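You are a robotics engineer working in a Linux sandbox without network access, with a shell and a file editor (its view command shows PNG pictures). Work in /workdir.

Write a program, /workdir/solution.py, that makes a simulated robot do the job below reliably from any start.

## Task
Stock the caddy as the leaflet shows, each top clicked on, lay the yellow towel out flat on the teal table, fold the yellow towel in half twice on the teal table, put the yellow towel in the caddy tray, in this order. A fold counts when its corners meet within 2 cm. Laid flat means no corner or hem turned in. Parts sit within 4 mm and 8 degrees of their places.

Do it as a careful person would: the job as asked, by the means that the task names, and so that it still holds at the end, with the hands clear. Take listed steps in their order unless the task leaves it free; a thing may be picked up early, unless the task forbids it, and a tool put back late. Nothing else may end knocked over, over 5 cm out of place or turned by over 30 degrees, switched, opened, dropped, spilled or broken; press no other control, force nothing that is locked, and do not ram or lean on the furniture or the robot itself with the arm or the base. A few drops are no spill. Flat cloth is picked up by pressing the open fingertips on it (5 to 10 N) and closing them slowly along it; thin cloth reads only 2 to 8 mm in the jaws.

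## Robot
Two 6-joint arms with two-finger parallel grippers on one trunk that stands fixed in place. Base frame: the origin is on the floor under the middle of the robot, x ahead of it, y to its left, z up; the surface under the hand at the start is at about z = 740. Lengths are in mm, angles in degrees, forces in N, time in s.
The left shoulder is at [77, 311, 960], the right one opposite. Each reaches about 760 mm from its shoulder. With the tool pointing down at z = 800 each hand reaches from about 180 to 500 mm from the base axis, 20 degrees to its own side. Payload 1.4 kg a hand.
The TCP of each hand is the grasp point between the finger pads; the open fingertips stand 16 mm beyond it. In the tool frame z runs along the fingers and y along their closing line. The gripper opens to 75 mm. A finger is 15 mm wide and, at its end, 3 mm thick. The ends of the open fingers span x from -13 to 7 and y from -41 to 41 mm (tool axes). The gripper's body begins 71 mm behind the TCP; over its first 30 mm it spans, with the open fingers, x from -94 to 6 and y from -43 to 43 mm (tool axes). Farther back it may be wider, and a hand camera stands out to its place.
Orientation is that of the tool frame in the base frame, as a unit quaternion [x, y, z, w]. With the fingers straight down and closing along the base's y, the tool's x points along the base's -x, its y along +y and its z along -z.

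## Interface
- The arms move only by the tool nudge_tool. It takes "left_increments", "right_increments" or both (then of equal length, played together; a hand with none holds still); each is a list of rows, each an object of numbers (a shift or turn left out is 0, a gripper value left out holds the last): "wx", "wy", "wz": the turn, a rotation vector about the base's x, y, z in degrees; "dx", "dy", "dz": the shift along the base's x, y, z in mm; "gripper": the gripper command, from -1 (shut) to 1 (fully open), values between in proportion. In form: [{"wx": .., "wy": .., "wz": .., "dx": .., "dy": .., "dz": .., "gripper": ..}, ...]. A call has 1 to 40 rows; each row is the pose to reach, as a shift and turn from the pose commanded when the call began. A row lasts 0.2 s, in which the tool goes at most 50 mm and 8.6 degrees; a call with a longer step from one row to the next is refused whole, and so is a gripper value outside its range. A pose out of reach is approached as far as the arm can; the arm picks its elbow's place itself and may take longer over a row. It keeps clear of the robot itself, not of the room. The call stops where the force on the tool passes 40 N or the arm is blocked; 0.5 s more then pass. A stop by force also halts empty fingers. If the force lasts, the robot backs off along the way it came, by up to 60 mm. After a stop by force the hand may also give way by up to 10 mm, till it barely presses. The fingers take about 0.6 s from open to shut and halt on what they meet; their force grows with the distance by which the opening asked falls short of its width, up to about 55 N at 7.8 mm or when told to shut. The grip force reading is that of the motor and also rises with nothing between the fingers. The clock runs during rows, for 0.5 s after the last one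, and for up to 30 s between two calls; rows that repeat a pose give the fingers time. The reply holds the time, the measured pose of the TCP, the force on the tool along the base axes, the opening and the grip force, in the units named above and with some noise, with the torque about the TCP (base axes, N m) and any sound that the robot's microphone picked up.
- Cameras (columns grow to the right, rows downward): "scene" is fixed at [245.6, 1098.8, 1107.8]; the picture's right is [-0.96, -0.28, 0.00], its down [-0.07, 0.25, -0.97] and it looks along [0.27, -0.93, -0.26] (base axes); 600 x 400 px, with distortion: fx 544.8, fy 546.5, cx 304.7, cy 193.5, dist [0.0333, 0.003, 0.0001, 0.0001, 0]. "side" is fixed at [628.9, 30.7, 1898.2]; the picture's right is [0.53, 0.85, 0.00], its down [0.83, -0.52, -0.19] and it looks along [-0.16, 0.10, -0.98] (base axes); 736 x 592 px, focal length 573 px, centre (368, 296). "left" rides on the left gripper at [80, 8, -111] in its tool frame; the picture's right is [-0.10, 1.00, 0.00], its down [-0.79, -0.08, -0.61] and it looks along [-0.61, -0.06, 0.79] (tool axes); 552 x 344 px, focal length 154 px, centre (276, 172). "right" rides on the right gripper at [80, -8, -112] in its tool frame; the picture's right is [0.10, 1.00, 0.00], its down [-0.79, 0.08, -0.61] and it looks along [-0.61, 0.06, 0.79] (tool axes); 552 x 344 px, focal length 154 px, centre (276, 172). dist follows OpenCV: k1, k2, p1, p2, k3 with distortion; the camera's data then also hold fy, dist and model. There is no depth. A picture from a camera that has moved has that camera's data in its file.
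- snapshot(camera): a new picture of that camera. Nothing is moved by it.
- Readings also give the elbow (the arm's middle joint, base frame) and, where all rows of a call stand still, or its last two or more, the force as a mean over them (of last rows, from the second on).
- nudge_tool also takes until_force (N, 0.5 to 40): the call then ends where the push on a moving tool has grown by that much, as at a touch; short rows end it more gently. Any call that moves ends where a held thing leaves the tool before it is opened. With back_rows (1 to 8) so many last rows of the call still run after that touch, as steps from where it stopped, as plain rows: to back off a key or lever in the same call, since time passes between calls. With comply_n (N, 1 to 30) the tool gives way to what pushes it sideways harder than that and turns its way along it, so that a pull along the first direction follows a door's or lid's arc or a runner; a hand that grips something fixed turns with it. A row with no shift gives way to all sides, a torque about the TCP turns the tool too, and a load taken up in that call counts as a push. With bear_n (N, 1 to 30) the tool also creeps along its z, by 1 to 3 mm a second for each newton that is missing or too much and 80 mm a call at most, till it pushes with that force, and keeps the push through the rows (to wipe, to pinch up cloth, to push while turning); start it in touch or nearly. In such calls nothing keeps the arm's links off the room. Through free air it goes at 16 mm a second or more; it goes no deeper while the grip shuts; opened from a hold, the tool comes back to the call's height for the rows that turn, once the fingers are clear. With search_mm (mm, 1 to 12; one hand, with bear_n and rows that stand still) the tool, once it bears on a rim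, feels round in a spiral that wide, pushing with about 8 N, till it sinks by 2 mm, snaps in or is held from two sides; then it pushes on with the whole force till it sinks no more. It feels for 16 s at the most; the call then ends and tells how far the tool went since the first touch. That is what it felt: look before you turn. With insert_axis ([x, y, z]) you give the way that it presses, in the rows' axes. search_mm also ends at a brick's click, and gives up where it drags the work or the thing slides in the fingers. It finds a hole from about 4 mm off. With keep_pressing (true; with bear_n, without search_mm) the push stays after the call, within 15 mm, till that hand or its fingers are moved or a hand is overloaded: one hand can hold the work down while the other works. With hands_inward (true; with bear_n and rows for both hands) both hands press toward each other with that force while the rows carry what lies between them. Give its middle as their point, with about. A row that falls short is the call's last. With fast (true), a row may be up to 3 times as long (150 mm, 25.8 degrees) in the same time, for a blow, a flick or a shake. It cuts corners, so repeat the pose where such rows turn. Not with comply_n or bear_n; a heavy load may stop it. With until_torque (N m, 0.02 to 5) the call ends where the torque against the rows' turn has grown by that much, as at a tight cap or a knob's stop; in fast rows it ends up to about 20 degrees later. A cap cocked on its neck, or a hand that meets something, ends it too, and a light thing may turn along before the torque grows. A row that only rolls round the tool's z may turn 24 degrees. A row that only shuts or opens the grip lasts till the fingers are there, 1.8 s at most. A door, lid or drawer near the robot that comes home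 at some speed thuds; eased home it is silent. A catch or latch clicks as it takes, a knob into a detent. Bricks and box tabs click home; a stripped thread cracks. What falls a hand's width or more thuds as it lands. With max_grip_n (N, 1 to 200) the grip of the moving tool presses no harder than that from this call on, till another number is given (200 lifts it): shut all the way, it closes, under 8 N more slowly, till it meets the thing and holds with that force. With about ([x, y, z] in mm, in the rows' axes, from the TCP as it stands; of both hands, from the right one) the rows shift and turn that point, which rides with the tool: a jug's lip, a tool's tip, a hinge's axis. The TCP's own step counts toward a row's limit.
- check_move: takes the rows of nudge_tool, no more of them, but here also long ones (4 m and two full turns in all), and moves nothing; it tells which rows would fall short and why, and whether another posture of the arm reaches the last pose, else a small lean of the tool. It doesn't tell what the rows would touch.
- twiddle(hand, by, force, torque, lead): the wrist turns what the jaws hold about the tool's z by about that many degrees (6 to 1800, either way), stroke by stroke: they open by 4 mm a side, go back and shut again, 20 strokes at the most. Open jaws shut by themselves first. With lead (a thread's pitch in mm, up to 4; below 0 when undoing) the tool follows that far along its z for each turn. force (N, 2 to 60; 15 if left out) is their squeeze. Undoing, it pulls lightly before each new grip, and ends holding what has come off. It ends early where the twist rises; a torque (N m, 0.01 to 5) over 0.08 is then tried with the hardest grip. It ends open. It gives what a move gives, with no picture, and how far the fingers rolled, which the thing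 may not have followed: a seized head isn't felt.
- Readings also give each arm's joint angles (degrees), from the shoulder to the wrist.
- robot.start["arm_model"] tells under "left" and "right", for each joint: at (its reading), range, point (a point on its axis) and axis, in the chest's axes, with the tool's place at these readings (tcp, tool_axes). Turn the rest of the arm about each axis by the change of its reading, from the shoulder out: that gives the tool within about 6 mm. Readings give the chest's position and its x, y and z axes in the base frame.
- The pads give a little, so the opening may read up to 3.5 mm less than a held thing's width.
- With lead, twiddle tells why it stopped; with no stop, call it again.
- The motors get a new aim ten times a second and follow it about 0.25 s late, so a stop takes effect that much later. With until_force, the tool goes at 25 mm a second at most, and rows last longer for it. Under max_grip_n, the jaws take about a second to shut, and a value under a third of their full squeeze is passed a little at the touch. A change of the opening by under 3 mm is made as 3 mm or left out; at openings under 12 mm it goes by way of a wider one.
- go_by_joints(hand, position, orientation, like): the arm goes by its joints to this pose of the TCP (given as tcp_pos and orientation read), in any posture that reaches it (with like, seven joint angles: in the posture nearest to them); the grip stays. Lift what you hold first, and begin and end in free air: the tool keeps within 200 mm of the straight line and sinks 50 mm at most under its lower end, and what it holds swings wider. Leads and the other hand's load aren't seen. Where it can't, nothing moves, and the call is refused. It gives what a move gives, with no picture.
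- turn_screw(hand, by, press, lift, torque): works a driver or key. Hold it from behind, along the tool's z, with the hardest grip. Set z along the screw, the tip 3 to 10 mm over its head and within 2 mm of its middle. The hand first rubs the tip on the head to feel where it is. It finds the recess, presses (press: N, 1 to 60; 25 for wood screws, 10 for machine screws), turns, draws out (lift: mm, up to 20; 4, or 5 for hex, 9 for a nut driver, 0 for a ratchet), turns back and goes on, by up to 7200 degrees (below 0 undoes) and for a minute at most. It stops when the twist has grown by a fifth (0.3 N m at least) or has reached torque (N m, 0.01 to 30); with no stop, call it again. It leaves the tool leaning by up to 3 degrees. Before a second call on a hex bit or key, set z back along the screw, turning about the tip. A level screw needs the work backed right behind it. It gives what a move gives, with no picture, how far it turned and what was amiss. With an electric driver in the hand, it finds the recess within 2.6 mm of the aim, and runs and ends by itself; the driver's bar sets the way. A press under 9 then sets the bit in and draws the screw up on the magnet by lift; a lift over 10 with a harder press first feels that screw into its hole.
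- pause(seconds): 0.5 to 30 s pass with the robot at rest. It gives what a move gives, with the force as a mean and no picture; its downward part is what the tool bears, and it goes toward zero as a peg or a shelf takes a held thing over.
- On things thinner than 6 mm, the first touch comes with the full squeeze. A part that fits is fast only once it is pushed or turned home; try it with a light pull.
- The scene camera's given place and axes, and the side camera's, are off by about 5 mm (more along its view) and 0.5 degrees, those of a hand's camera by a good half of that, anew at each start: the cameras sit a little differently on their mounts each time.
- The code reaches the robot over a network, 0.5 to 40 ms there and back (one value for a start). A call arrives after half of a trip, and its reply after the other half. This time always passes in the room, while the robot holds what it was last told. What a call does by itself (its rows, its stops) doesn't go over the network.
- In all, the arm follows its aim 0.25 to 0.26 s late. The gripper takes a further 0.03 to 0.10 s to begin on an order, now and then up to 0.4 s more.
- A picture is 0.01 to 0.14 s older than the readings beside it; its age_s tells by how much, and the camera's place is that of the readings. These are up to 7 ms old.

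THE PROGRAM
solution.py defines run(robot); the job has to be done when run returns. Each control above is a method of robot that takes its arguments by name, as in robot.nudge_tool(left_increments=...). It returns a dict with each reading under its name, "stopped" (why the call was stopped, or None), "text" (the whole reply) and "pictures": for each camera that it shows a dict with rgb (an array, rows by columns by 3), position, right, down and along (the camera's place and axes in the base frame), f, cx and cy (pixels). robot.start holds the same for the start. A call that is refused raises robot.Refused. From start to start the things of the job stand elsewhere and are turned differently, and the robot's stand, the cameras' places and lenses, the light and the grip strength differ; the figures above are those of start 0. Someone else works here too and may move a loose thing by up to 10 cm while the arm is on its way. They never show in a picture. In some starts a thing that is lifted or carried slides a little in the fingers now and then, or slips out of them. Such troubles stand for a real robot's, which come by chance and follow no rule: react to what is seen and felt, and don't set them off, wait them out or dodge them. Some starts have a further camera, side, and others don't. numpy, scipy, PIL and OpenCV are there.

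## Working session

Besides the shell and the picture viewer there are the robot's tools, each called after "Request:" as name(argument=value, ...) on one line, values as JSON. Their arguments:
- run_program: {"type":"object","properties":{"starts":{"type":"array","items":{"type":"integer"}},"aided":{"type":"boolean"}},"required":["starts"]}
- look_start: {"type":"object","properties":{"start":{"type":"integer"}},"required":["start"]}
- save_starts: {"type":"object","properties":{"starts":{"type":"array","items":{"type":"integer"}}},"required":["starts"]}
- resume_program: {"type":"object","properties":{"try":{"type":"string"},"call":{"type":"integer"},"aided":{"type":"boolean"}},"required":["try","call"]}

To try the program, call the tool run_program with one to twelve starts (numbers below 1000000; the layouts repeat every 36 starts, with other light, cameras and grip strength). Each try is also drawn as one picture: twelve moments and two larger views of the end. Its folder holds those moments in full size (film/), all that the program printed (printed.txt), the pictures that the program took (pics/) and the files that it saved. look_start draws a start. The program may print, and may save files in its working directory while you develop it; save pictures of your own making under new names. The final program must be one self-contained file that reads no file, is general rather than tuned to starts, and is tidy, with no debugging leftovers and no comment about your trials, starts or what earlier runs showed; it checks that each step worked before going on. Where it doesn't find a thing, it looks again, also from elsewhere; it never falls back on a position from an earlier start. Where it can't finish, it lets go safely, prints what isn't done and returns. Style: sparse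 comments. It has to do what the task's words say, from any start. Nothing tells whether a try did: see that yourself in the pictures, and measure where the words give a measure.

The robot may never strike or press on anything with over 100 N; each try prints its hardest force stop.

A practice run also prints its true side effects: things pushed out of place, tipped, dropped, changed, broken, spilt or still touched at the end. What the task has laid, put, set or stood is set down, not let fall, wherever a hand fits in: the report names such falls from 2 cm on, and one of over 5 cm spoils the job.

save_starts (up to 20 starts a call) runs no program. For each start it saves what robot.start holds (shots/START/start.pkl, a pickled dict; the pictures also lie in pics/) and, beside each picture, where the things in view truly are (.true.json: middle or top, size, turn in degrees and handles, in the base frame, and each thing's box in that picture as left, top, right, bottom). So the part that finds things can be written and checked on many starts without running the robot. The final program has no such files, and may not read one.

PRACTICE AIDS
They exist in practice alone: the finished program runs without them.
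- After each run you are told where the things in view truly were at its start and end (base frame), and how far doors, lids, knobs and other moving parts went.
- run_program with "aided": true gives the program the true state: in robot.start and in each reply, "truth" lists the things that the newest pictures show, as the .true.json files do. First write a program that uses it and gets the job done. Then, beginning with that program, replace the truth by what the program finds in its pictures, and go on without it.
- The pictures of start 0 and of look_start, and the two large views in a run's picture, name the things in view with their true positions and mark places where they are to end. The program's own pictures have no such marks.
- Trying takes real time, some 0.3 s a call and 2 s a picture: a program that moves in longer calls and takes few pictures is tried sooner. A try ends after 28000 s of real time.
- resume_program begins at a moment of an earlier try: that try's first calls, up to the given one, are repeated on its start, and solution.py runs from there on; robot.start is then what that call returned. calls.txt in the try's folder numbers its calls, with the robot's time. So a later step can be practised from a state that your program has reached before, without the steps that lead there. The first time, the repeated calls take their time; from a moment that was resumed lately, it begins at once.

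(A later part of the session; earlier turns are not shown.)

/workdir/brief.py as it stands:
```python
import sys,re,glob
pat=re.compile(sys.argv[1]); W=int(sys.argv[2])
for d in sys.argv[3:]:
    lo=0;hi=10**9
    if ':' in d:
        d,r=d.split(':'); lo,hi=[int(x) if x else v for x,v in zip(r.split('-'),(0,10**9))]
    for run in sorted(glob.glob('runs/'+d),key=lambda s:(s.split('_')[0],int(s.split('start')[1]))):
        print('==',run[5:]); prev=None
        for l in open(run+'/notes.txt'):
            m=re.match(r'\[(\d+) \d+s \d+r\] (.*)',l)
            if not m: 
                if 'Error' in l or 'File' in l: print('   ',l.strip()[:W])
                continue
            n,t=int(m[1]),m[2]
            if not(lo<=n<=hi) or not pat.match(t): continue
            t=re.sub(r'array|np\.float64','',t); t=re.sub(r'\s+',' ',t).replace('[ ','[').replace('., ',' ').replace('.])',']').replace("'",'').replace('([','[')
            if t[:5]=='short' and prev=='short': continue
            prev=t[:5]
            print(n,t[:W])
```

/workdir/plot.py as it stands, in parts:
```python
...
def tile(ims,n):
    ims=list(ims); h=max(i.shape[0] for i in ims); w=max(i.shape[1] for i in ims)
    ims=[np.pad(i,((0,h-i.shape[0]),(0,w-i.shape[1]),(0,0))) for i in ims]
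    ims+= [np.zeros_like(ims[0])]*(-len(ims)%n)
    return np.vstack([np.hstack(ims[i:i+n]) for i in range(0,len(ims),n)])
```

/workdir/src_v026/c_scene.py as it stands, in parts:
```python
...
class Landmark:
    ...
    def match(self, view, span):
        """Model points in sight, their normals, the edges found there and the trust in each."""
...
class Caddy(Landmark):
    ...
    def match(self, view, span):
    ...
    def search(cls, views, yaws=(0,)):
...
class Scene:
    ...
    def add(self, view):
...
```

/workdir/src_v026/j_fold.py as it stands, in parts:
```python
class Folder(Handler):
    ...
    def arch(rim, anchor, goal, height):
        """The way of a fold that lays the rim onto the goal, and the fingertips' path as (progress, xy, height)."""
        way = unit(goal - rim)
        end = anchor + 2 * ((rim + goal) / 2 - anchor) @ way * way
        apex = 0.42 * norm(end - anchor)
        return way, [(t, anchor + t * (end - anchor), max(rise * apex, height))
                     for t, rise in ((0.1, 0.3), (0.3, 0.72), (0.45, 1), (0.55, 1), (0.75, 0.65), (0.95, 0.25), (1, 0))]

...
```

```bash
cd /workdir && python3 brief.py 'shape|end|stopped|route|short|ABANDON|stowed|peel|drag' 130 026_start15:0-370 026_start18 026_start22:0-370 026_start27; cat src/e_motion.py
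```

```text
== 026_start15
193 shape (345 -414 3) (301 -554 6) (425 -505 25) (401 -287 3) open 0.32 top 71.00 area 0.32 SPREAD 285.11
227 shape (491 -240 3) (279 -480 7) (448 -243 9) (259 -15 10) open 0.55 top 30.00 area 0.55 SPREAD 465.43
227 drag right [492.9 -239. ] [85.5 -27. ]
242 shape (576 -263 10) (340 -482 7) (531 -269 10) (365 -26 6) open 0.58 top 29.00 area 0.56 SPREAD 456.68
272 shape (585 -380 9) (258 -388 6) (263 -60 3) (587 -64 7) open 1.00 top 9.00 area 0.99 SPREAD 461.75
292 shape (260 -379 14) (260 -387 4) (256 -64 3) (271 -61 15) open 0.52 top 21.00 area 0.52 SPREAD 326.19
292 peel 9
305 shape (298 -122 7) (352 -146 2) (288 -223 26) (564 -174 10) open 0.32 top 41.00 area 0.31 SPREAD 280.32
332 shape (378 -338 8) (484 -387 3) (269 -334 13) (217 -107 14) open 0.43 top 32.00 area 0.43 SPREAD 386.90
368 shape (472 -193 3) (264 -403 3) (499 -189 9) (299 -19 3) open 0.50 top 36.00 area 0.57 SPREAD 385.59
== 026_start18
154 shape (457 -165 2) (404 -317 3) (555 -237 8) (502 -19 3) open 0.39 top 65.00 area 0.38 SPREAD 313.70
186 shape (476 -130 3) (273 -333 8) (476 -87 5) (276 124 10) open 0.50 top 25.00 area 0.50 SPREAD 457.01
209 shape (271 -241 8) (593 -229 5) (587 92 8) (261 87 3) open 1.00 top 10.00 area 1.00 SPREAD 459.07
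226 shape (271 -241 8) (279 -232 22) (269 84 11) (266 87 3) open 0.50 top 22.00 area 0.52 SPREAD 328.04
245 shape (258 -158 22) (266 -143 14) (261 -146 9) (258 -144 3) open 0.26 top 39.00 area 0.27 SPREAD 17.00
259 stopped: stopped in row 6 (left hand): the arm was blocked (forearm on something outside); the commanded pose is now the measured 
261 route room -19.27 1
261 route room -9.58 1
== 026_start22
224 shape (395 -394 3) (319 -502 10) (436 -478 24) (473 -285 3) open 0.28 top 69.00 area 0.27 SPREAD 266.09
224 drag right [452.6 -248.5] [35.1 212.1]
243 shape (371 -339 3) (444 -452 3) (557 -286 23) (504 -50 3) open 0.56 top 39.00 area 0.55 SPREAD 406.45
271 shape (362 -389 3) (513 -432 3) (546 -106 3) (293 -70 3) open 0.79 top 21.00 area 0.78 SPREAD 423.61
299 shape (281 -402 4) (608 -387 6) (591 -66 11) (266 -75 3) open 1.00 top 11.00 area 1.00 SPREAD 462.93
321 shape (258 -399 3) (227 -388 -12) (226 -77 -5) (251 -76 3) open 0.52 top 20.00 area 0.54 SPREAD 323.59
321 peel 9
322 peel 5
345 shape (465 -399 3) (435 -400 9) (414 -75 3) (447 -74 3) open 0.55 top 20.00 area 0.57 SPREAD 327.99
345 peel 9
358 shape (398 -204 3) (311 -127 9) (615 -151 24) (422 -112 3) open 0.38 top 33.00 area 0.37 SPREAD 304.95
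== 026_start27
183 shape (561 -208 3) (427 -291 13) (580 -286 40) (650 -105 3) open 0.31 top 70.00 area 0.31 SPREAD 290.39
183 drag right [649.2 -62.1] [-78.8 134.3]
197 shape (547 -136 3) (466 -297 3) (741 -134 3) (583 52 3) open 0.57 top 49.00 area 0.56 SPREAD 368.09
197 drag right [463.3 -302.4] [-92. -3.5]
212 shape (505 -158 3) (371 -307 3) (684 -215 3) (584 34 3) open 0.57 top 46.00 area 0.56 SPREAD 402.06
239 shape (326 91 5) (314 -236 3) (637 -235 7) (645 86 5) open 0.99 top 8.00 area 0.99 SPREAD 461.78
256 shape (323 88 4) (321 -236 3) (320 -222 13) (325 90 14) open 0.52 top 17.00 area 0.52 SPREAD 326.02
275 shape (321 -133 3) (321 -142 29) (322 -131 15) (324 -132 10) open 0.26 top 34.00 area 0.26 SPREAD 11.05
294 end (417 481 11) (382 466 41) (390 479 26) (399 481 21) open 0.25 top 47.00 area 0.26 SPREAD 38.08
294 stowed? 159.59 [[-82. 83.]


def clearance(poses, opening, obstacles, held=None, table=True):
    points = hand_points(opening)
    if held:
        points = np.vstack([points, held.kind.clouds[0][::3] @ held.axes.T + held.origin])
    points = np.array([p + points @ R.T for p, R in poses])
    wrist = points[:, (hand_points(opening)[:, 2] < -30).nonzero()[0], 2].min() - TABLE
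    return min([wrist] * table + [obstacle.gap(points).min() for obstacle in obstacles])


def apart(first, second):
    return norm(first[:, None] - second, axis=2).min()


def glide(start, end, count):
    """Even steps from one (place, attitude, opening) to another."""
    swing = turn_of(end[1] @ start[1].T)
    return [(start[0] + t * (end[0] - start[0]), turn(t * swing) @ start[1], start[2] + t * (end[2] - start[2]))
            for t in np.linspace(0, 1, count + 1)[1:]]


def rows_for(start, end, pace):
    return max(norm(end[0] - start[0]) / pace, np.degrees(norm(turn_of(end[1] @ start[1].T))) / 8, 1)


class Step:
    """A pose to go to, the opening to have there and the force to push with; pace is in mm a row."""

    def __init__(self, p, R, opening=None, force=None, pace=45.0, rows=1):
        self.p, self.R, self.opening = np.array(p, float), R, opening
        self.force, self.pace, self.rows = force, pace, rows


class Arm:
    def __init__(self, rig, side):
        self.rig, self.side = rig, side
        self.sign = 1 if side == "left" else -1
        self.model = Model(rig.robot.start, side)
        self.aim = self.model.chain(self.q)[:2]
        self.asked, self.held = OPEN, None

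    @property
    def q(self):
        """The joint readings, sharpened by the finer reading of the tool's place."""
        q = np.radians(self.rig.readings[self.side + "_joint angles"])[Model.JOINTS]
        got, _, points, axes = self.model.chain(q)
        J = np.cross(axes, got - points)
        return q + J @ np.linalg.solve(J.T @ J + 4e4 * np.eye(3), self.rig.readings[self.side + "_tcp_pos"] - got)

    @property
    def width(self):
        return self.rig.readings[self.side + "_grip_width"]

    @property
    def force(self):
        return np.array(self.rig.readings[self.side + "_contact_force"])

    def pose(self):
        return self.model.tool(self.q)

    def radial(self, xy):
        return bearing(np.asarray(xy)[:2] - self.model.base[:2])

    def trust_readings(self):
        """Counts the next move from where the hand is, so that it makes up for the joints' lag."""
        self.aim = self.model.chain(self.q)[:2]

    def move(self, *steps, **options):
        return self.rig.move({self: steps}, **options)

    def arc(self, start, end, count=None):
        """Poses from one to another, swinging round the arm's base."""
        base, polar = self.model.base[:2], []
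        for p, R in (start, end):
            angle = self.radial(p)
            polar.append((np.array([norm(p[:2] - base), angle, p[2]]), turn(-np.radians(angle) * UP) @ R))
        (a, first), (b, last) = polar
        rolls = [np.radians(wrap(bearing(R[:, 1]) - 90)) for R in (first, last)]
        first, last = turn(-rolls[0] * UP) @ first, turn(-rolls[1] * UP) @ last
        count = count or int(np.ceil(max(norm(end[0] - start[0]) / 85, abs(rolls[1] - rolls[0]) / 0.25, 1)))
        poses = []
        for t in np.linspace(0, 1, count + 1)[1:]:
            radius, angle, z = a + t * (b - a)
            yaw = np.radians(angle) + rolls[0] + t * (rolls[1] - rolls[0])
            poses.append((np.r_[base + radius * heading(angle), z],
                          turn(yaw * UP) @ turn(t * turn_of(last @ first.T)) @ first))
        return poses

    def within_reach(self, p, R, pull=0.0, bend=35.0):
        inward = -np.r_[heading(self.radial(p)), 0]
        pull = min(pull, max(norm((p - self.model.base)[:2]) - 260, 0))
        for shift in (0, 15, 30, 50, 75, 100, 140, -20, -40):
            if self.model.reaches(p + (pull + shift) * inward, R, bend):
                return p + (pull + shift) * inward
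        return None

    def swung(self, R, xy, degrees):
        """The attitude with its fingers swung away from the arm's base."""
        return swung(R, heading(self.radial(xy)), degrees)

    def raised(self, p, R, height, pull):
        for frame in (self.swung(R, p, degrees) for degrees in (0, 15, 30)):
            place = self.within_reach(np.r_[p[:2], height], frame, pull)
            if place is not None:
                return place, frame
        return None

    def route(self, p, R, obstacles, opening=None):
        """Steps up, over and down to a pose, as low as the obstacles allow."""
        start, options = self.pose(), []
        width = self.width if self.held else max(self.width, opening or 0)
        for pull, rise in [(pull, rise) for pull in (0, 70, 140) for rise in (0, 20, 40, 65, 95, 130)]:
            height = max(start[0][2], p[2]) + rise
            ends = [self.raised(*pose, height, pull) for pose in (start, (p, R))]
            if None in ends:
                continue
            poses = [ends[0], *self.arc(*ends), (p, R)]
            dense = [ends[0], *self.arc(*ends, 4 * len(poses)), *((at, R) for at in line(ends[1][0], p, 5)[1:3])]
            room = min(clearance(dense, width, obstacles, self.held), 14)
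            options.append((room - 0.01 * len(options), poses))
            if room == 14:
                break
        room, poses = max(options, key=lambda option: option[0], default=(-1, None))
        note("route room", room, len(options)) if room < 13 else None  #dev
        if room < 0:
            raise Failure("no free way for the %s hand" % self.side)
        if norm(poses[0][0] - start[0]) < 1 and np.allclose(poses[0][1], start[1]):
            poses = poses[1:]
        if len(poses) > 1 and norm(poses[-2][0] - p) < 1 and np.allclose(poses[-2][1], R):
            poses = poses[:-1]
        pace = 35 if self.held else 45
        return [Step(*pose, None if k == 0 and len(poses) > 1 else opening, pace=pace) for k, pose in enumerate(poses)]

    def settle(self, p, R, within=1.0, tries=2):
        for _ in range(tries):
            at, frame = self.pose()
            if norm(at - p) < within and norm(turn_of(R @ frame.T)) < 0.01:
                break
            self.trust_readings()
            self.move(Step(p, R))

    def snap(self):
        if self.q[2] < np.radians(50):
            self.rig.call("pause", seconds=1.5)
        picture = self.rig.call("snapshot", camera=self.side)["pictures"][self.side]
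        return View(self.model, self.q, self.width, picture)


class Rig:
    def __init__(self, robot):
        self.robot, self.readings, self.heard = robot, dict(robot.start), ""
        self.left, self.right = self.arms = [Arm(self, "left"), Arm(self, "right")]

    def call(self, name, **arguments):
        reply = getattr(self.robot, name)(**arguments)
        self.readings.update(reply)
        self.heard += str(reply.get("heard", ""))
        return reply

    def move(self, plans, rest=1, **options):
        """Plays the arms' steps side by side. Returns why it stopped short, or None."""
        tracks = {arm: [(*arm.aim, arm.asked)] for arm in plans}
        for steps in zip(*plans.values()):
            legs = [(track[-1], (*arm.model.command(step.p, step.R, step.force),
                                 track[-1][2] if step.opening is None else step.opening))
                    for (arm, track), step in zip(tracks.items(), steps)]
            count = np.ceil(max(max(rows_for(*leg, step.pace), step.rows) for step, leg in zip(steps, legs)))
            for track, leg in zip(tracks.values(), legs):
                track += glide(*leg, int(count))
        return self.play({arm: arm.model.attainable(track[1:]) for arm, track in tracks.items()}, rest, options)

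    def play(self, tracks, rest, options):
        tracks, setbacks = {arm: track + track[-1:] * rest for arm, track in tracks.items()}, 0
        while any(tracks.values()):
            chunks = {arm: [(*arm.aim, arm.asked)] for arm in tracks}
            for items in zip(*tracks.values()):
                count = np.ceil(max(rows_for(chunk[-1], item, 48) - 0.01 for chunk, item in zip(chunks.values(), items)))
                for chunk, item in zip(chunks.values(), items):
                    chunk += glide(chunk[-1], item, int(count))
            rows = {arm.side + "_increments": [self.row(arm, *item) for item in chunk[1:41]] for arm, chunk in chunks.items()}
            reply = self.call("nudge_tool", **rows, **options)
            short = dict(re.findall(r"(left|right) hand out of reach.*?row (\d+)", reply["text"]))
            played = min(map(int, short.values()), default=40)
            for arm, chunk in chunks.items():
                p, R, arm.asked = chunk[:played + 1][-1]
                arm.aim, tracks[arm] = (p, R), chunk[played + 1:][2 * len(short):] or chunk[played + 1:][-1:]
                if arm.side in short or reply["stopped"]:
                    arm.trust_readings()
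            setbacks += bool(short)
            note("short", [l[60:] for l in reply["text"].splitlines() if "out of reach" in l]) if short else None  #dev
            if reply["stopped"] or setbacks > 4:
                note("stopped:", reply["stopped"])  #dev
                return reply["stopped"] or "out of reach"
        return None

    @staticmethod
    def row(arm, p, R, opening):
        values = [*(p - arm.aim[0]), *np.degrees(turn_of(R @ arm.aim[1].T)), np.clip(2 * opening / OPEN - 1, -1, 1)]
        return dict(zip(("dx", "dy", "dz", "wx", "wy", "wz", "gripper"), map(float, values)))

    def swing(self, goals, opening=None):
        """Takes hands that are clear of the table's things to their poses."""
        starts = {arm: arm.pose() for arm in goals}
        count = max(len(arm.arc(starts[arm], goal)) for arm, goal in goals.items())
        for arm in goals:
            arm.trust_readings()
        return self.move({arm: [Step(p, R, opening) for p, R in arm.arc(starts[arm], goal, count)]
                          for arm, goal in goals.items()})
```

```bash
cd /workdir && cat > ff.py <<'E'
import re,glob,sys,numpy as np
np.set_printoptions(precision=0,suppress=True)
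def pts(t): return np.array([[float(x) for x in m.split()] for m in re.findall(r'\((-?\d+ -?\d+ -?\d+)\)',t)])
for pat in sys.argv[1:]:
  for run in sorted(glob.glob('runs/'+pat)):
    L=[re.match(r'\[(\d+) \d+s \d+r\] (.*)',l) for l in open(run+'/notes.txt')]; L=[(int(m[1]),m[2]) for m in L if m]
    for i,(n,t) in enumerate(L):
        if not t.startswith('fold plans'): continue
        before=[pts(x) for _,x in L[:i] if x.startswith('shape')][-1]
        seg=[]
        for _,x in L[i+1:]:
            seg.append(x)
            if x.startswith('shape'): break
        over=[x for x in seg if x.startswith('over')]
        if not over or not seg[-1].startswith('shape'): continue
        after=pts(seg[-1]); o=pts(over[0])
        tips=re.findall(r"'(left|right)', ([\d.]+), array\(\[([^\]]*)\]",over[0])
        for side,w,tip in tips:
            tip=np.array([float(x) for x in tip.split(',')])
            take=[x for x in seg if x.startswith('take '+side)][0]; arch=[x for x in seg if x.startswith('arch '+side)][0]
            k=int(re.search(r'true (\d)',take)[1]); nb=[(k+1)%4,(k-1)%4]; p=max(nb,key=lambda j:abs(before[j,0]-before[k,0]))
            yaw=re.search(r'yaw (\S+) tilt (\d+) al (\S+) bite (\d+)',take).groups(); a=arch.split()
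            print(run[5:].replace('_start','/').ljust(7),side[0],'%4s %2s %s %s'%yaw,'tw %4d %4s %2s'%(float(a[3]),a[4],a[5]),'w',w,'low',before[p,:2],'tip',tip-[*before[p,:2],0],'top@over',o[k]-[*before[p,:2],0],'low moved',(o-before)[p,:2],(after-o)[p,:2],'top-low',after[k]-[*after[p,:2],0],int(np.hypot(*(after[k]-after[p])[:2])))
E
python3 ff.py '026_*' '013_*' | sed 's/\. */ /g; s/\[ */[/g; s/  */ /g'
```

```text
026/0 l -15 25 0 87 29 tw -148 0 50 24 w 2 0 low [260 76 ] tip [9 -22 13 ] top@over [8 -22 19 ] low moved [-4 -5 ] [2 1 ] top-low [-12 -9 4 ] 15
026/0 r 20 18 0 87 29 tw 142 1 0 w 2 6 low [276 -252 ] tip [11 33 11 ] top@over [14 29 24 ] low moved [-1 0 ] [-9 -2 ] top-low [-2 1 18 ] 2
026/1 l -31 25 0 97 29 tw -119 0 75 0 w 2 5 low [254 97 ] tip [9 -21 8 ] top@over [14 -12 16 ] low moved [1 -1 ] [5 0 ] top-low [0 -2 10 ] 2
026/1 r 16 18 0 87 29 tw 149 1 0 w 3 7 low [266 -231 ] tip [7 27 9 ] top@over [10 25 8 ] low moved [0 6 ] [5 -3 ] top-low [-9 8 23 ] 12
026/1 l -34 31 0 97 29 tw -125 1 12 w 2 9 low [287 77 ] tip [7 -18 10 ] top@over [16 -10 19 ] low moved [-3 -1 ] [1 1 ] top-low [8 1 13 ] 8
026/1 r 25 18 0 97 29 tw 117 0 75 0 w 1 6 low [252 -246 ] tip [13 25 8 ] top@over [13 26 19 ] low moved [-3 1 ] [2 -1 ] top-low [2 7 12 ] 7
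026/12 l -58 31 0 97 29 tw -72 0 0 w 2 5 low [264 38 ] tip [15 -10 10 ] top@over [15 -11 11 ] low moved [-3 -2 ] [-1 -2 ] top-low [6 3 13 ] 6
026/12 r 32 10 0 97 29 tw 111 1 0 w 2 8 low [247 -289 ] tip [11 26 8 ] top@over [11 27 20 ] low moved [2 6 ] [1 -1 ] top-low [2 7 15 ] 7
026/15 l -45 43 1 00 29 tw -92 1 0 w 1 7 low [263 -60 ] tip [12 -19 10 ] top@over [16 -15 15 ] low moved [-8 -7 ] [1 3 ] top-low [15 3 15 ] 15
026/15 r 35 18 0 97 29 tw 109 1 12 w 2 6 low [258 -388 ] tip [13 28 9 ] top@over [10 22 17 ] low moved [-1 0 ] [3 1 ] top-low [0 8 14 ] 8
026/15 l -47 43 1 00 29 tw -85 1 0 w 2 9 low [267 -72 ] tip [19 -20 10 ] top@over [21 -19 13 ] low moved [-2 -3 ] [-3 1 ] top-low [0 -1 11 ] 1
026/15 r 34 25 0 97 29 tw 113 1 12 w 3 8 low [275 -402 ] tip [19 32 12 ] top@over [19 26 12 ] low moved [1 5 ] [-4 2 ] top-low [-14 10 15 ] 17
026/18 l -35 25 0 97 29 tw -110 0 75 0 w 1 2 low [261 87 ] tip [12 -23 9 ] top@over [16 -14 15 ] low moved [3 -1 ] [2 1 ] top-low [3 -3 11 ] 4
026/18 r 38 25 0 97 29 tw 107 1 0 w 4 1 low [271 -241 ] tip [11 24 10 ] top@over [17 21 9 ] low moved [2 1 ] [-2 -1 ] top-low [8 9 22 ] 12
026/2 l -11 37 0 87 36 tw -167 0 50 24 w 4 2 low [272 -12 ] tip [2 -28 10 ] top@over [1 -25 20 ] low moved [-3 -2 ] [-1 0 ] top-low [-5 -2 15 ] 5
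026/2 r 16 18 0 87 29 tw 143 1 12 w 1 0 low [253 -339 ] tip [13 29 10 ] top@over [16 22 10 ] low moved [-7 1 ] [-13 0 ] top-low [-11 11 9 ] 15
026/22 l -17 43 0 87 29 tw -144 0 75 0 w 2 9 low [266 -75 ] tip [13 -29 12 ] top@over [13 -30 24 ] low moved [-9 -6 ] [-6 5 ] top-low [-25 -1 -5 ] 25
026/22 r 22 25 0 87 29 tw 137 1 12 w 3 2 low [281 -402 ] tip [11 32 11 ] top@over [13 20 11 ] low moved [1 0 ] [-24 3 ] top-low [-31 11 -12 ] 32
026/22 l -12 43 0 87 29 tw -152 1 0 w 3 4 low [281 -61 ] tip [9 -30 15 ] top@over [17 -30 15 ] low moved [0 -3 ] [-5 7 ] top-low [3 -1 23 ] 3
026/22 r 33 31 0 97 29 tw 117 1 24 w 2 7 low [293 -388 ] tip [13 27 8 ] top@over [11 19 15 ] low moved [9 -3 ] [-9 9 ] top-low [-7 9 15 ] 11
026/27 l -30 37 0 97 29 tw -124 1 24 w 2 7 low [326 91 ] tip [10 -24 13 ] top@over [11 -19 22 ] low moved [-3 -3 ] [0 0 ] top-low [2 2 14 ] 2
026/27 r 31 31 0 97 29 tw 114 1 12 w 2 7 low [314 -236 ] tip [11 27 9 ] top@over [12 24 17 ] low moved [6 1 ] [1 -1 ] top-low [-1 14 13 ] 14
026/3 l -31 31 0 97 29 tw -121 1 0 w 2 0 low [274 72 ] tip [10 -19 12 ] top@over [17 -16 9 ] low moved [0 0 ] [-1 1 ] top-low [2 -3 21 ] 3
026/3 r 33 18 0 97 29 tw 111 1 12 w 2 6 low [276 -253 ] tip [14 31 9 ] top@over [15 25 24 ] low moved [4 2 ] [-8 -4 ] top-low [-3 11 10 ] 11
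026/3 l -38 31 0 97 29 tw -109 0 75 0 w 3 3 low [257 72 ] tip [12 -19 10 ] top@over [14 -16 21 ] low moved [4 -2 ] [0 -1 ] top-low [-1 5 14 ] 5
026/3 r 32 10 0 97 29 tw 111 0 75 0 w 2 6 low [249 -254 ] tip [9 28 7 ] top@over [10 28 16 ] low moved [8 -1 ] [0 0 ] top-low [-12 11 11 ] 16
026/4 l -20 37 0 87 29 tw -137 1 12 w 3 2 low [313 48 ] tip [11 -24 12 ] top@over [24 -18 14 ] low moved [3 -2 ] [1 0 ] top-low [-2 -2 16 ] 2
026/4 r 35 37 0 97 29 tw 116 1 24 w 3 6 low [336 -279 ] tip [18 31 14 ] top@over [24 26 15 ] low moved [6 2 ] [-14 -5 ] top-low [-21 7 9 ] 22
026/5 l -30 25 0 97 29 tw -120 0 50 24 w 2 2 low [245 72 ] tip [10 -18 13 ] top@over [10 -17 21 ] low moved [4 -3 ] [-2 1 ] top-low [-6 0 12 ] 6
026/5 r 36 18 0 97 29 tw 110 1 0 w 2 9 low [255 -255 ] tip [14 29 11 ] top@over [16 28 23 ] low moved [-4 3 ] [3 -2 ] top-low [-10 7 8 ] 12
026/6 l -14 25 0 87 29 tw -153 0 50 24 w 2 3 low [252 51 ] tip [5 -20 9 ] top@over [5 -16 13 ] low moved [-4 -3 ] [5 3 ] top-low [-2 -3 11 ] 3
026/6 r 31 18 0 97 29 tw 116 1 0 w 4 0 low [261 -278 ] tip [13 31 8 ] top@over [18 25 7 ] low moved [-3 6 ] [-1 -1 ] top-low [16 8 23 ] 17
013/1 l -37 25 0 97 25 tw -109 1 end w 2 6 low [252 86 ] tip [17 -21 9 ] top@over [21 -17 18 ] low moved [1 0 ] [4 -4 ] top-low [11 -6 13 ] 12
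013/1 r 14 18 0 87 25 tw 154 1 end w 2 2 low [259 -242 ] tip [10 19 9 ] top@over [16 9 16 ] low moved [-5 2 ] [0 -1 ] top-low [10 0 13 ] 10
013/15 l -37 43 0 97 25 tw -115 1 end w 2 9 low [285 -28 ] tip [15 -30 13 ] top@over [26 -25 20 ] low moved [-5 -1 ] [0 -2 ] top-low [-4 -4 9 ] 5
013/15 r 12 18 0 87 25 tw 147 1 end w 2 9 low [258 -356 ] tip [17 21 11 ] top@over [17 14 18 ] low moved [-2 3 ] [3 -1 ] top-low [-7 3 12 ] 7
013/18 l -32 25 0 97 25 tw -113 1 end w 2 1 low [269 75 ] tip [22 -31 13 ] top@over [34 -25 15 ] low moved [2 0 ] [-2 -2 ] top-low [6 -4 19 ] 7
013/18 r 34 25 0 97 25 tw 121 1 end w 2 8 low [283 -254 ] tip [16 19 9 ] top@over [20 16 14 ] low moved [-1 1 ] [0 1 ] top-low [10 1 13 ] 10
013/2 l -17 37 0 87 25 tw -147 0 50 end w 2 2 low [236 -57 ] tip [19 -29 12 ] top@over [17 -20 12 ] low moved [-5 0 ] [-11 -2 ] top-low [1 -7 21 ] 7
013/2 r 35 18 0 97 25 tw 107 1 end w 2 6 low [230 -385 ] tip [23 22 7 ] top@over [17 11 13 ] low moved [-1 0 ] [-1 -1 ] top-low [8 0 13 ] 8
013/27 l 32 0 0 97 25 tw 118 1 end w 3 4 low [662 48 ] tip [-5 -24 13 ] top@over [-6 -32 12 ] low moved [4 0 ] [-2 2 ] top-low [-3 -21 23 ] 21
013/27 r -24 0 0 97 25 tw -124 1 end w 2 9 low [682 -272 ] tip [-9 12 11 ] top@over [-10 15 16 ] low moved [7 1 ] [-3 0 ] top-low [-9 3 18 ] 9
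```

```bash
cd /workdir && cat sheet2.py pics.py geo.py; ls runs/026_start22 | head -80 | tr '\n' ' '; python3 brief.py 'folded|flat' 100 026_start15:280-300 026_start22:310-350 026_start3:300-320
```

```text
import sys,glob,cv2,plot,os,numpy as np
# usage: sheet2.py pattern cols scale runs...
pat,cols,scale=sys.argv[1],int(sys.argv[2]),float(sys.argv[3]); ims=[]
for run in sys.argv[4:]:
    fs=sorted(f for p in pat.split(',') for f in glob.glob(f'runs/{run}/[0-9][0-9][0-9][0-9]_{p}.png'))
    keep=[f for f,g in zip(fs,fs[1:]+[None]) if not(g and f[-9:]=='shape.png'==g[-9:] and int(os.path.basename(g)[:4])-int(os.path.basename(f)[:4])<5)]
    row=[]
    for f in keep[:cols] if len(sys.argv)>5 else keep:
        im=cv2.resize(cv2.imread(f),None,fx=scale,fy=scale,interpolation=cv2.INTER_AREA)
        cv2.putText(im,run.split('start')[1]+':'+os.path.basename(f)[1:-4],(3,12),0,.42,(255,255,255)); row.append(im)
    if row: ims+=row+[np.zeros_like(row[0])]*(-len(row)%cols)
cv2.imwrite('v/a.png',plot.tile(ims,cols))
import sys,glob,cv2,plot,os,numpy as np
# usage: pics.py cols width run:pattern[,pattern] ...   (hand pictures cropped to the middle)
cols,W=int(sys.argv[1]),int(sys.argv[2]); ims=[]
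for a in sys.argv[3:]:
    run,pat=a.split(':')
    for f in sorted(f for p in pat.split(',') for f in glob.glob(f'runs/{run}/[0-9][0-9][0-9][0-9]_{p}.png')):
        im=cv2.imread(f)
        if im.shape[1]==552: im=im[:300,126:426]
        elif 'scene' in f: im=im[40:300,170:430]
        elif os.environ.get('Z'): z=int(os.environ['Z']); im=im[z:-z,z:-z]
        im=cv2.resize(im,(W,W),interpolation=cv2.INTER_CUBIC if W>im.shape[0] else cv2.INTER_AREA)
        cv2.putText(im,run.split('start')[1]+':'+os.path.basename(f)[1:-4],(3,12),0,.42,(255,255,255)); ims.append(im)
cv2.imwrite('v/a.png',plot.tile(ims,cols))
from off import *
import json
m=module(); m.note=lambda *a:None
class Fake:
    class Refused(Exception): pass
    def __init__(s,st): s.start=pickle.load(open(f'/workdir/shots/{st}/start.pkl','rb'))
def folder(cx,cy,st=0,back=160):
    c=m.Cell(Fake(st)); s=c.scene; s.caddy=m.Caddy((cx,cy)); s.leaflet=m.Leaflet((cx+back,cy+80))
    s.edges['near']=m.TableEdge((cx-169,0),(-1,0),1300)
    for n,f in (('bottle',11),('applicator',11),('tin',11),('cap',95),('grip',39),('lid',40)):
        base={'cap':'bottle','grip':'applicator','lid':'tin'}.get(n,n); s.parts[n]=m.Part(n,s.caddy.well(base),f)
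    return m.Folder(c)
LAY=[(320,155),(320,305),(320,405),(370,155),(370,355),(420,155),(420,305),(420,405),(470,305),(470,355)]
def side(xy,inward):
    b=m.bearing(inward); return m.Corner(np.array(xy,float),(m.heading(b-89),m.heading(b+89)),(80,80))
0224_shape.png 0231_taken_right.png 0243_shape.png 0251_taken_left.png 0252_taken_right.png 0256_taut_left.png 0257_taut_right.png 0258_taut_scene.png 0261_laid_left.png 0262_laid_right.png 0271_shape.png 0281_taken_left.png 0282_taken_right.png 0286_taut_left.png 0287_taut_right.png 0288_taut_scene.png 0291_laid_left.png 0292_laid_right.png 0299_shape.png 0309_taken_left.png 0310_taken_right.png 0312_over_left.png 0313_over_right.png 0314_over_scene.png 0321_shape.png 0330_taken_left.png 0331_taken_right.png 0335_taut_left.png 0336_taut_right.png 0337_taut_scene.png 0340_laid_left.png 0341_laid_right.png 0345_shape.png 0352_taken_right.png 0358_shape.png 0367_taken_left.png 0368_taken_right.png 0372_taut_left.png 0373_taut_right.png 0374_taut_scene.png 0378_laid_left.png 0379_laid_right.png 0386_shape.png 0392_taken_right.png 0400_shape.png 0408_taken_left.png 0409_taken_right.png 0417_taut_left.png 0418_taut_right.png 0419_taut_scene.png 0422_laid_left.png 0423_laid_right.png 0434_shape.png 0441_taken_left.png 0442_taken_right.png 0446_taut_left.png 0447_taut_right.png 0448_taut_scene.png 0451_laid_left.png 0452_laid_right.png 0456_shape.png 0466_taken_left.png 0467_taken_right.png 0469_over_left.png 0470_over_right.png 0471_over_scene.png 0478_shape.png 0484_taken_right.png 0489_drawn_right.png 0491_over_right.png 0492_over_scene.png calls.pkl calls.txt film film.png notes.txt pics printed.txt solution.py state_0021.pkl == 026_start15
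292 flat? [166. 334.5 178.4 321.1] stray 19.15 area 0.52 [88.1 88.9 84. 129.2]
292 folded? 1 [166. 334.5 178.4 321.1] 19.15
== 026_start22
321 flat? [185.5 335.5 182.7 304.2] stray 17.21 area 0.54 [116.2 89.8 90.4 95.2]
321 folded? 1 [185.5 335.5 182.7 304.2] 17.21
345 flat? [189.5 324.1 188.1 330.2] stray 6.89 area 0.57 [97.3 87.4 99.1 90.7]
== 026_start3
319 flat? [164.3 180.3 165.4 163.7] stray 24.71 area 0.28 [94.9 94.1 97.9 99.6]
319 folded? 1 [164.3 180.3 165.4 163.7] 24.71
319 folded? 2 [164.3 180.3 165.4 163.7] 24.71
```

```bash
cd /workdir && python3 pics.py 5 300 026_start15:shape 2>/dev/null; python3 - <<'E'
import cv2,plot,glob
fs=['026_start15/0292','026_start22/0321','026_start22/0345','026_start3/0319','026_start4/0297','026_start2/0259','026_start6/0245','026_start5/0384']
ims=[]
for f in fs:
    im=cv2.imread('runs/%s_shape.png'%f); cv2.putText(im,f[9:],(3,14),0,.5,(255,255,255)); ims.append(im)
cv2.imwrite('v/a.png',plot.tile(ims,4))
E
```

```text
(no output)
```

View /workdir/v/a.png

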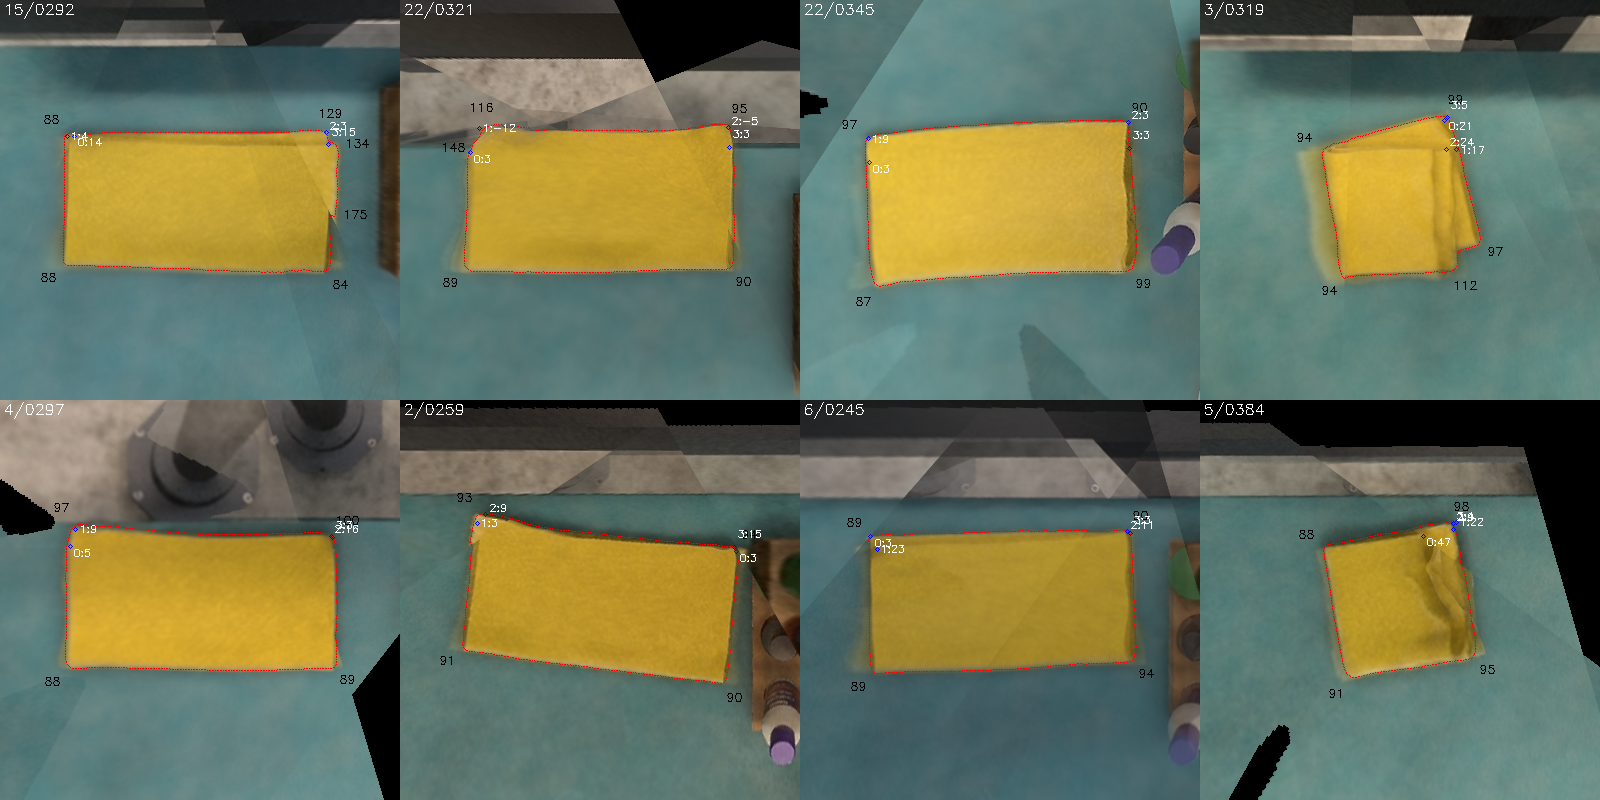

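```bash
cd /workdir && cat dump.py; python3 dump.py 026_start22 311 315 316 2>&1 | cut -c1-220 | head -70; python3 pics.py 5 300 026_start22:over_right,over_scene 026_start4:over_right,over_scene 026_start27:over_right
```

```text
import sys,pickle,numpy as np
from off import calls
np.set_printoptions(precision=1,suppress=True,linewidth=200)
if __name__=='__main__':
    c=calls(sys.argv[1])
    for n in map(int,sys.argv[2:]):
        name,a,r=c[n]; b=next(x[2] for x in c[n-1::-1] if 'left_tcp_pos' in x[2])
        print('---',n,name,{k:(len(v) if isinstance(v,list) else v) for k,v in a.items()},'t',b.get('time'),'->',r.get('time'),str(r.get('stopped'))[:60])
        for s in('left','right'):
            if s+'_increments' in a:
                rows=a[s+'_increments']; print(s,'last row',np.array(list(rows[-1].values())),'moved',np.subtract(r[s+'_tcp_pos'],b[s+'_tcp_pos']),'to',r[s+'_tcp_pos'],'w',r[s+'_grip_width'],'q',r[s+'_joint angles'])
        print([l[:300] for l in r['text'].splitlines() if not any(l.startswith(k) for k in('left_','right_','time','chest','truth'))][:4])
--- 311 nudge_tool {'left_increments': 30, 'right_increments': 30} t 495.5 -> 503.3 None
left last row [-306.3   -3.8   -6.2   49.1   14.2 -102.3   -1. ] moved [-300.3  -17.6    4.1] to [271.1, -107.0, 774.6] w 2.9 q [67.4, 52.4, 0.0, 76.1, 46.1, 90.6, -56.9]
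right last row [-315.3  -10.4   -8.4  -28.5    5.5   59.9   -1. ] moved [-307.5   -5.6   -0.2] to [282.5, -369.7, 760.0] w 3.2 q [-7.1, 10.5, 0.0, 155.2, 4.0, 89.3, -88.9]
["left joints allow a turn about the tool's z of: [60.0, -180.0]", "right joints allow a turn about the tool's z of: [60.0, -20.0]"]
--- 315 nudge_tool {'left_increments': 9, 'right_increments': 9} t 503.3 -> 505.8 None
left last row [-11.3   9.6  71.8   0.    0.   -0.   -0.1] moved [-18.9  24.3  59.6] to [252.2, -82.7, 834.2] w 31.9 q [68.4, 44.5, 0.0, 76.3, 58.1, 90.6, -56.0]
right last row [-14.    1.1  74.4   0.    0.1   0.   -0.1] moved [-23.2  -1.3  69.4] to [259.3, -371.0, 829.4] w 32.2 q [-7.2, -10.9, 0.0, 151.8, 30.3, 90.4, -88.6]
["left joints allow a turn about the tool's z of: [60.0, -180.0]", "right joints allow a turn about the tool's z of: [230.0, -20.0]"]
--- 316 nudge_tool {'right_increments': 17, 'left_increments': 17} t 505.8 -> 509.9 None
left last row [ 65.6 -27.6 113.3 -39.9   2.3  66.1   1. ] moved [ 65.7 -29.5 115. ] to [317.9, -112.2, 949.2] w 74.5 q [58.0, 23.1, 0.0, 89.0, 29.9, 90.9, 2.6]
right last row [ 62.8  11.  177.5  22.1  -2.4 -68.3   1. ] moved [ 64.1   9.5 179.5] to [323.4, -361.5, 1008.9] w 74.7 q [-15.5, -3.1, 0.0, 100.3, 70.2, 79.7, -25.8]
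["left joints allow a turn about the tool's z of: [120.0, -120.0]", "right joints allow a turn about the tool's z of: [150.0, -90.0]"]
```

View /workdir/v/a.png

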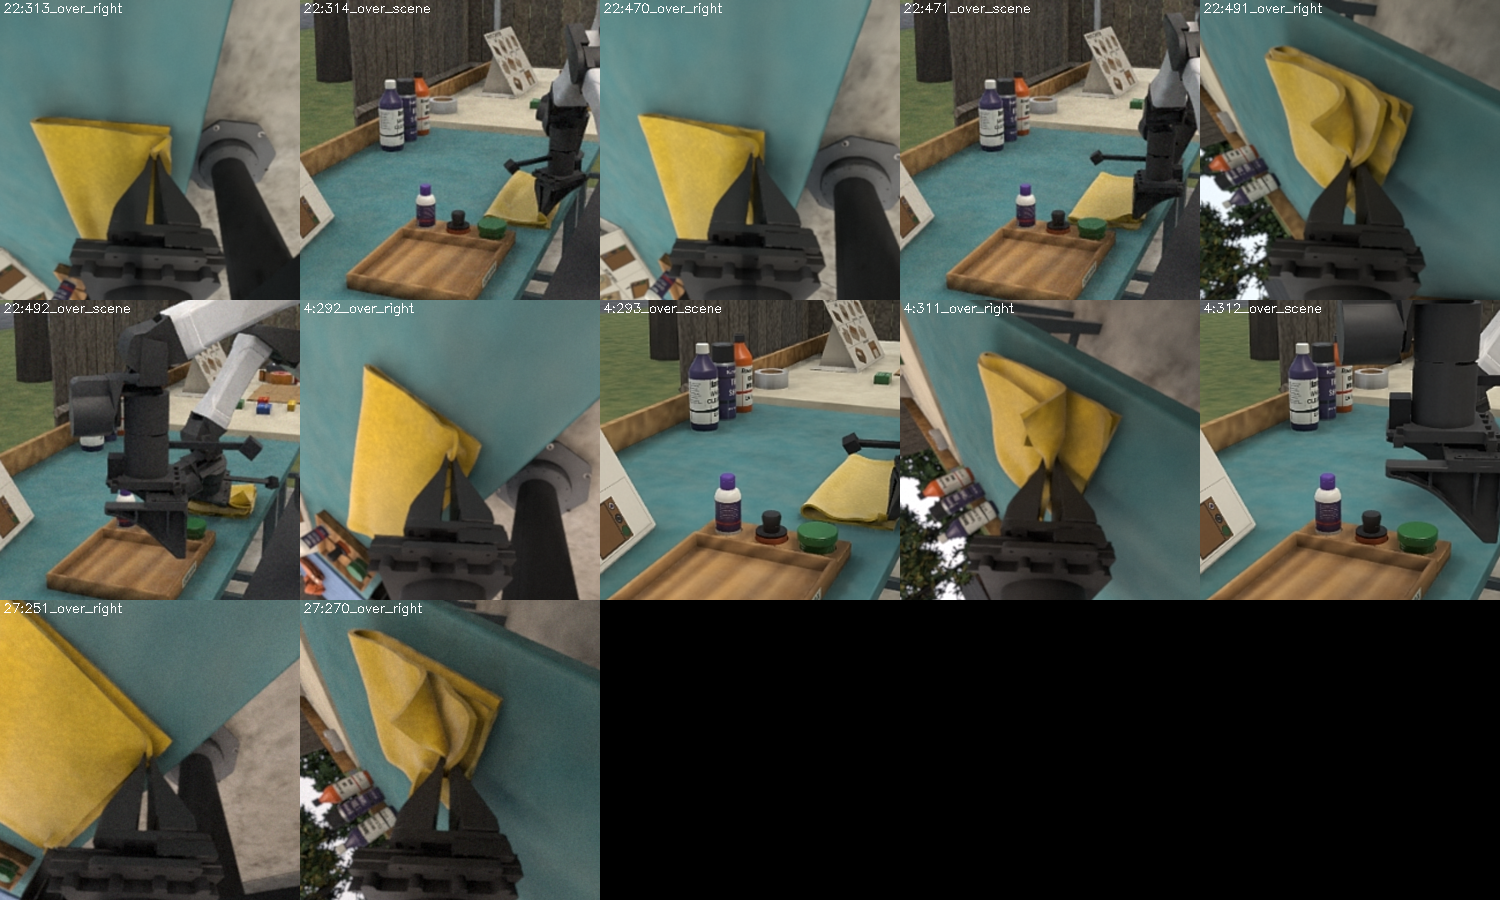

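```bash
cd /workdir && cat tail_stow.py | head -60; python3 - <<'E'
import cv2,plot,glob,re
ims=[]
for run in sorted(glob.glob('runs/026_*')):
    for l in open(run+'/notes.txt'):
        m=re.match(r'\[(\d+) .*?\] (shape|end) .* open (\S+) .*SPREAD (\S+)',l)
        if m and (float(m[3])<0.3 and float(m[4])<60 or m[2]=='end'):
            im=cv2.imread(run+'/%04d_%s.png'%(int(m[1]),m[2]))[90:310,90:310].copy(); cv2.putText(im,'%s/%s %d'%(run[14:],m[1],float(m[4])),(3,12),0,.45,(255,255,255)); ims.append((m[2],run,int(m[1]),im))
keep=[];seen=set()
for k,run,n,im in ims:
    if (k,run) in seen and k=='shape' and n-last<14: last=n; continue
    seen.add((k,run)); last=n; keep.append((k,im))
keep.sort(key=lambda x:x[0]=='end')
cv2.imwrite('v/a.png',plot.tile([cv2.resize(i,(264,264)) for _,i in keep],6)); print(len(keep))
E
```

```text
def revive(robot, table):
    start = int(os.getcwd().split('start')[1].split('_')[0])
    run, n = table[start]
    h = restore('/workdir/runs/%s_start%d/state_%04d.pkl' % (run, start, n), robot)
    for arm in h.cell.arms:
        if arm.model.limits.shape == (6, 2): arm.model.limits = (arm.model.limits + np.radians([1, -1])).T
    return h, start


def rel(h, arm, tag, scene=False):
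    keep(tag.replace(' ', ''), h.rig.call('snapshot', camera='scene' if scene else arm.side)['pictures']['scene' if scene else arm.side]['rgb'])
    c, t = _towel(h); tip = h.tip(arm) - [0, 0, TABLE]
    note(tag, 'tip', tip.round(), 'w', arm.width, _flat(c - [tip[0], tip[1], 0]), 'spread', max(norm((a - b)[:2]) for a in c for b in c), 'top', t['top_z'] - TABLE)


def trial(robot):
    h, start = revive(robot, {1: ('016', 250)})
    h.look(130)
    arm, aside, bite = h.right, -18, 50
    creases = lambda shape: [Corner(side.xy + aside * side.edges[0], side.edges, side.lengths) for side in h.middles(shape)]
    crease = min(creases(h.shape), key=lambda side: side.xy[1])
    h.cell.park(h.left)
    grip = h.take({arm: h.grips(arm, crease, bite, 0.99, leans=(14, 42))[0][1]}, creases)[arm]
    rel(h, arm, 'pinched')
    inward = grip.corner.inward
    at = lambda s, z, lean=42: tip_pose(grip.anchor + s * inward, z, grip.attitude(lean))
    h.carry({arm: [at(12, 50, 40), at(40, 95, 35), at(70, 140, 25), at(90, 200, 10), at(160, 200, 0)]}, 24, 2)
    rel(h, arm, 'hang', True)
    rel(h, arm, 'hang')
    h.carry({arm: [at(156, 135, 0), at(104, 124, 10), at(62, 104, 25), at(30, 74, 38), at(10, 42), at(0, 14)]}, 12)
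    rel(h, arm, 'laid')
    h.slip_off(arm, -inward, 40, 0.5)
    rel(h, arm, 'released')
16
```

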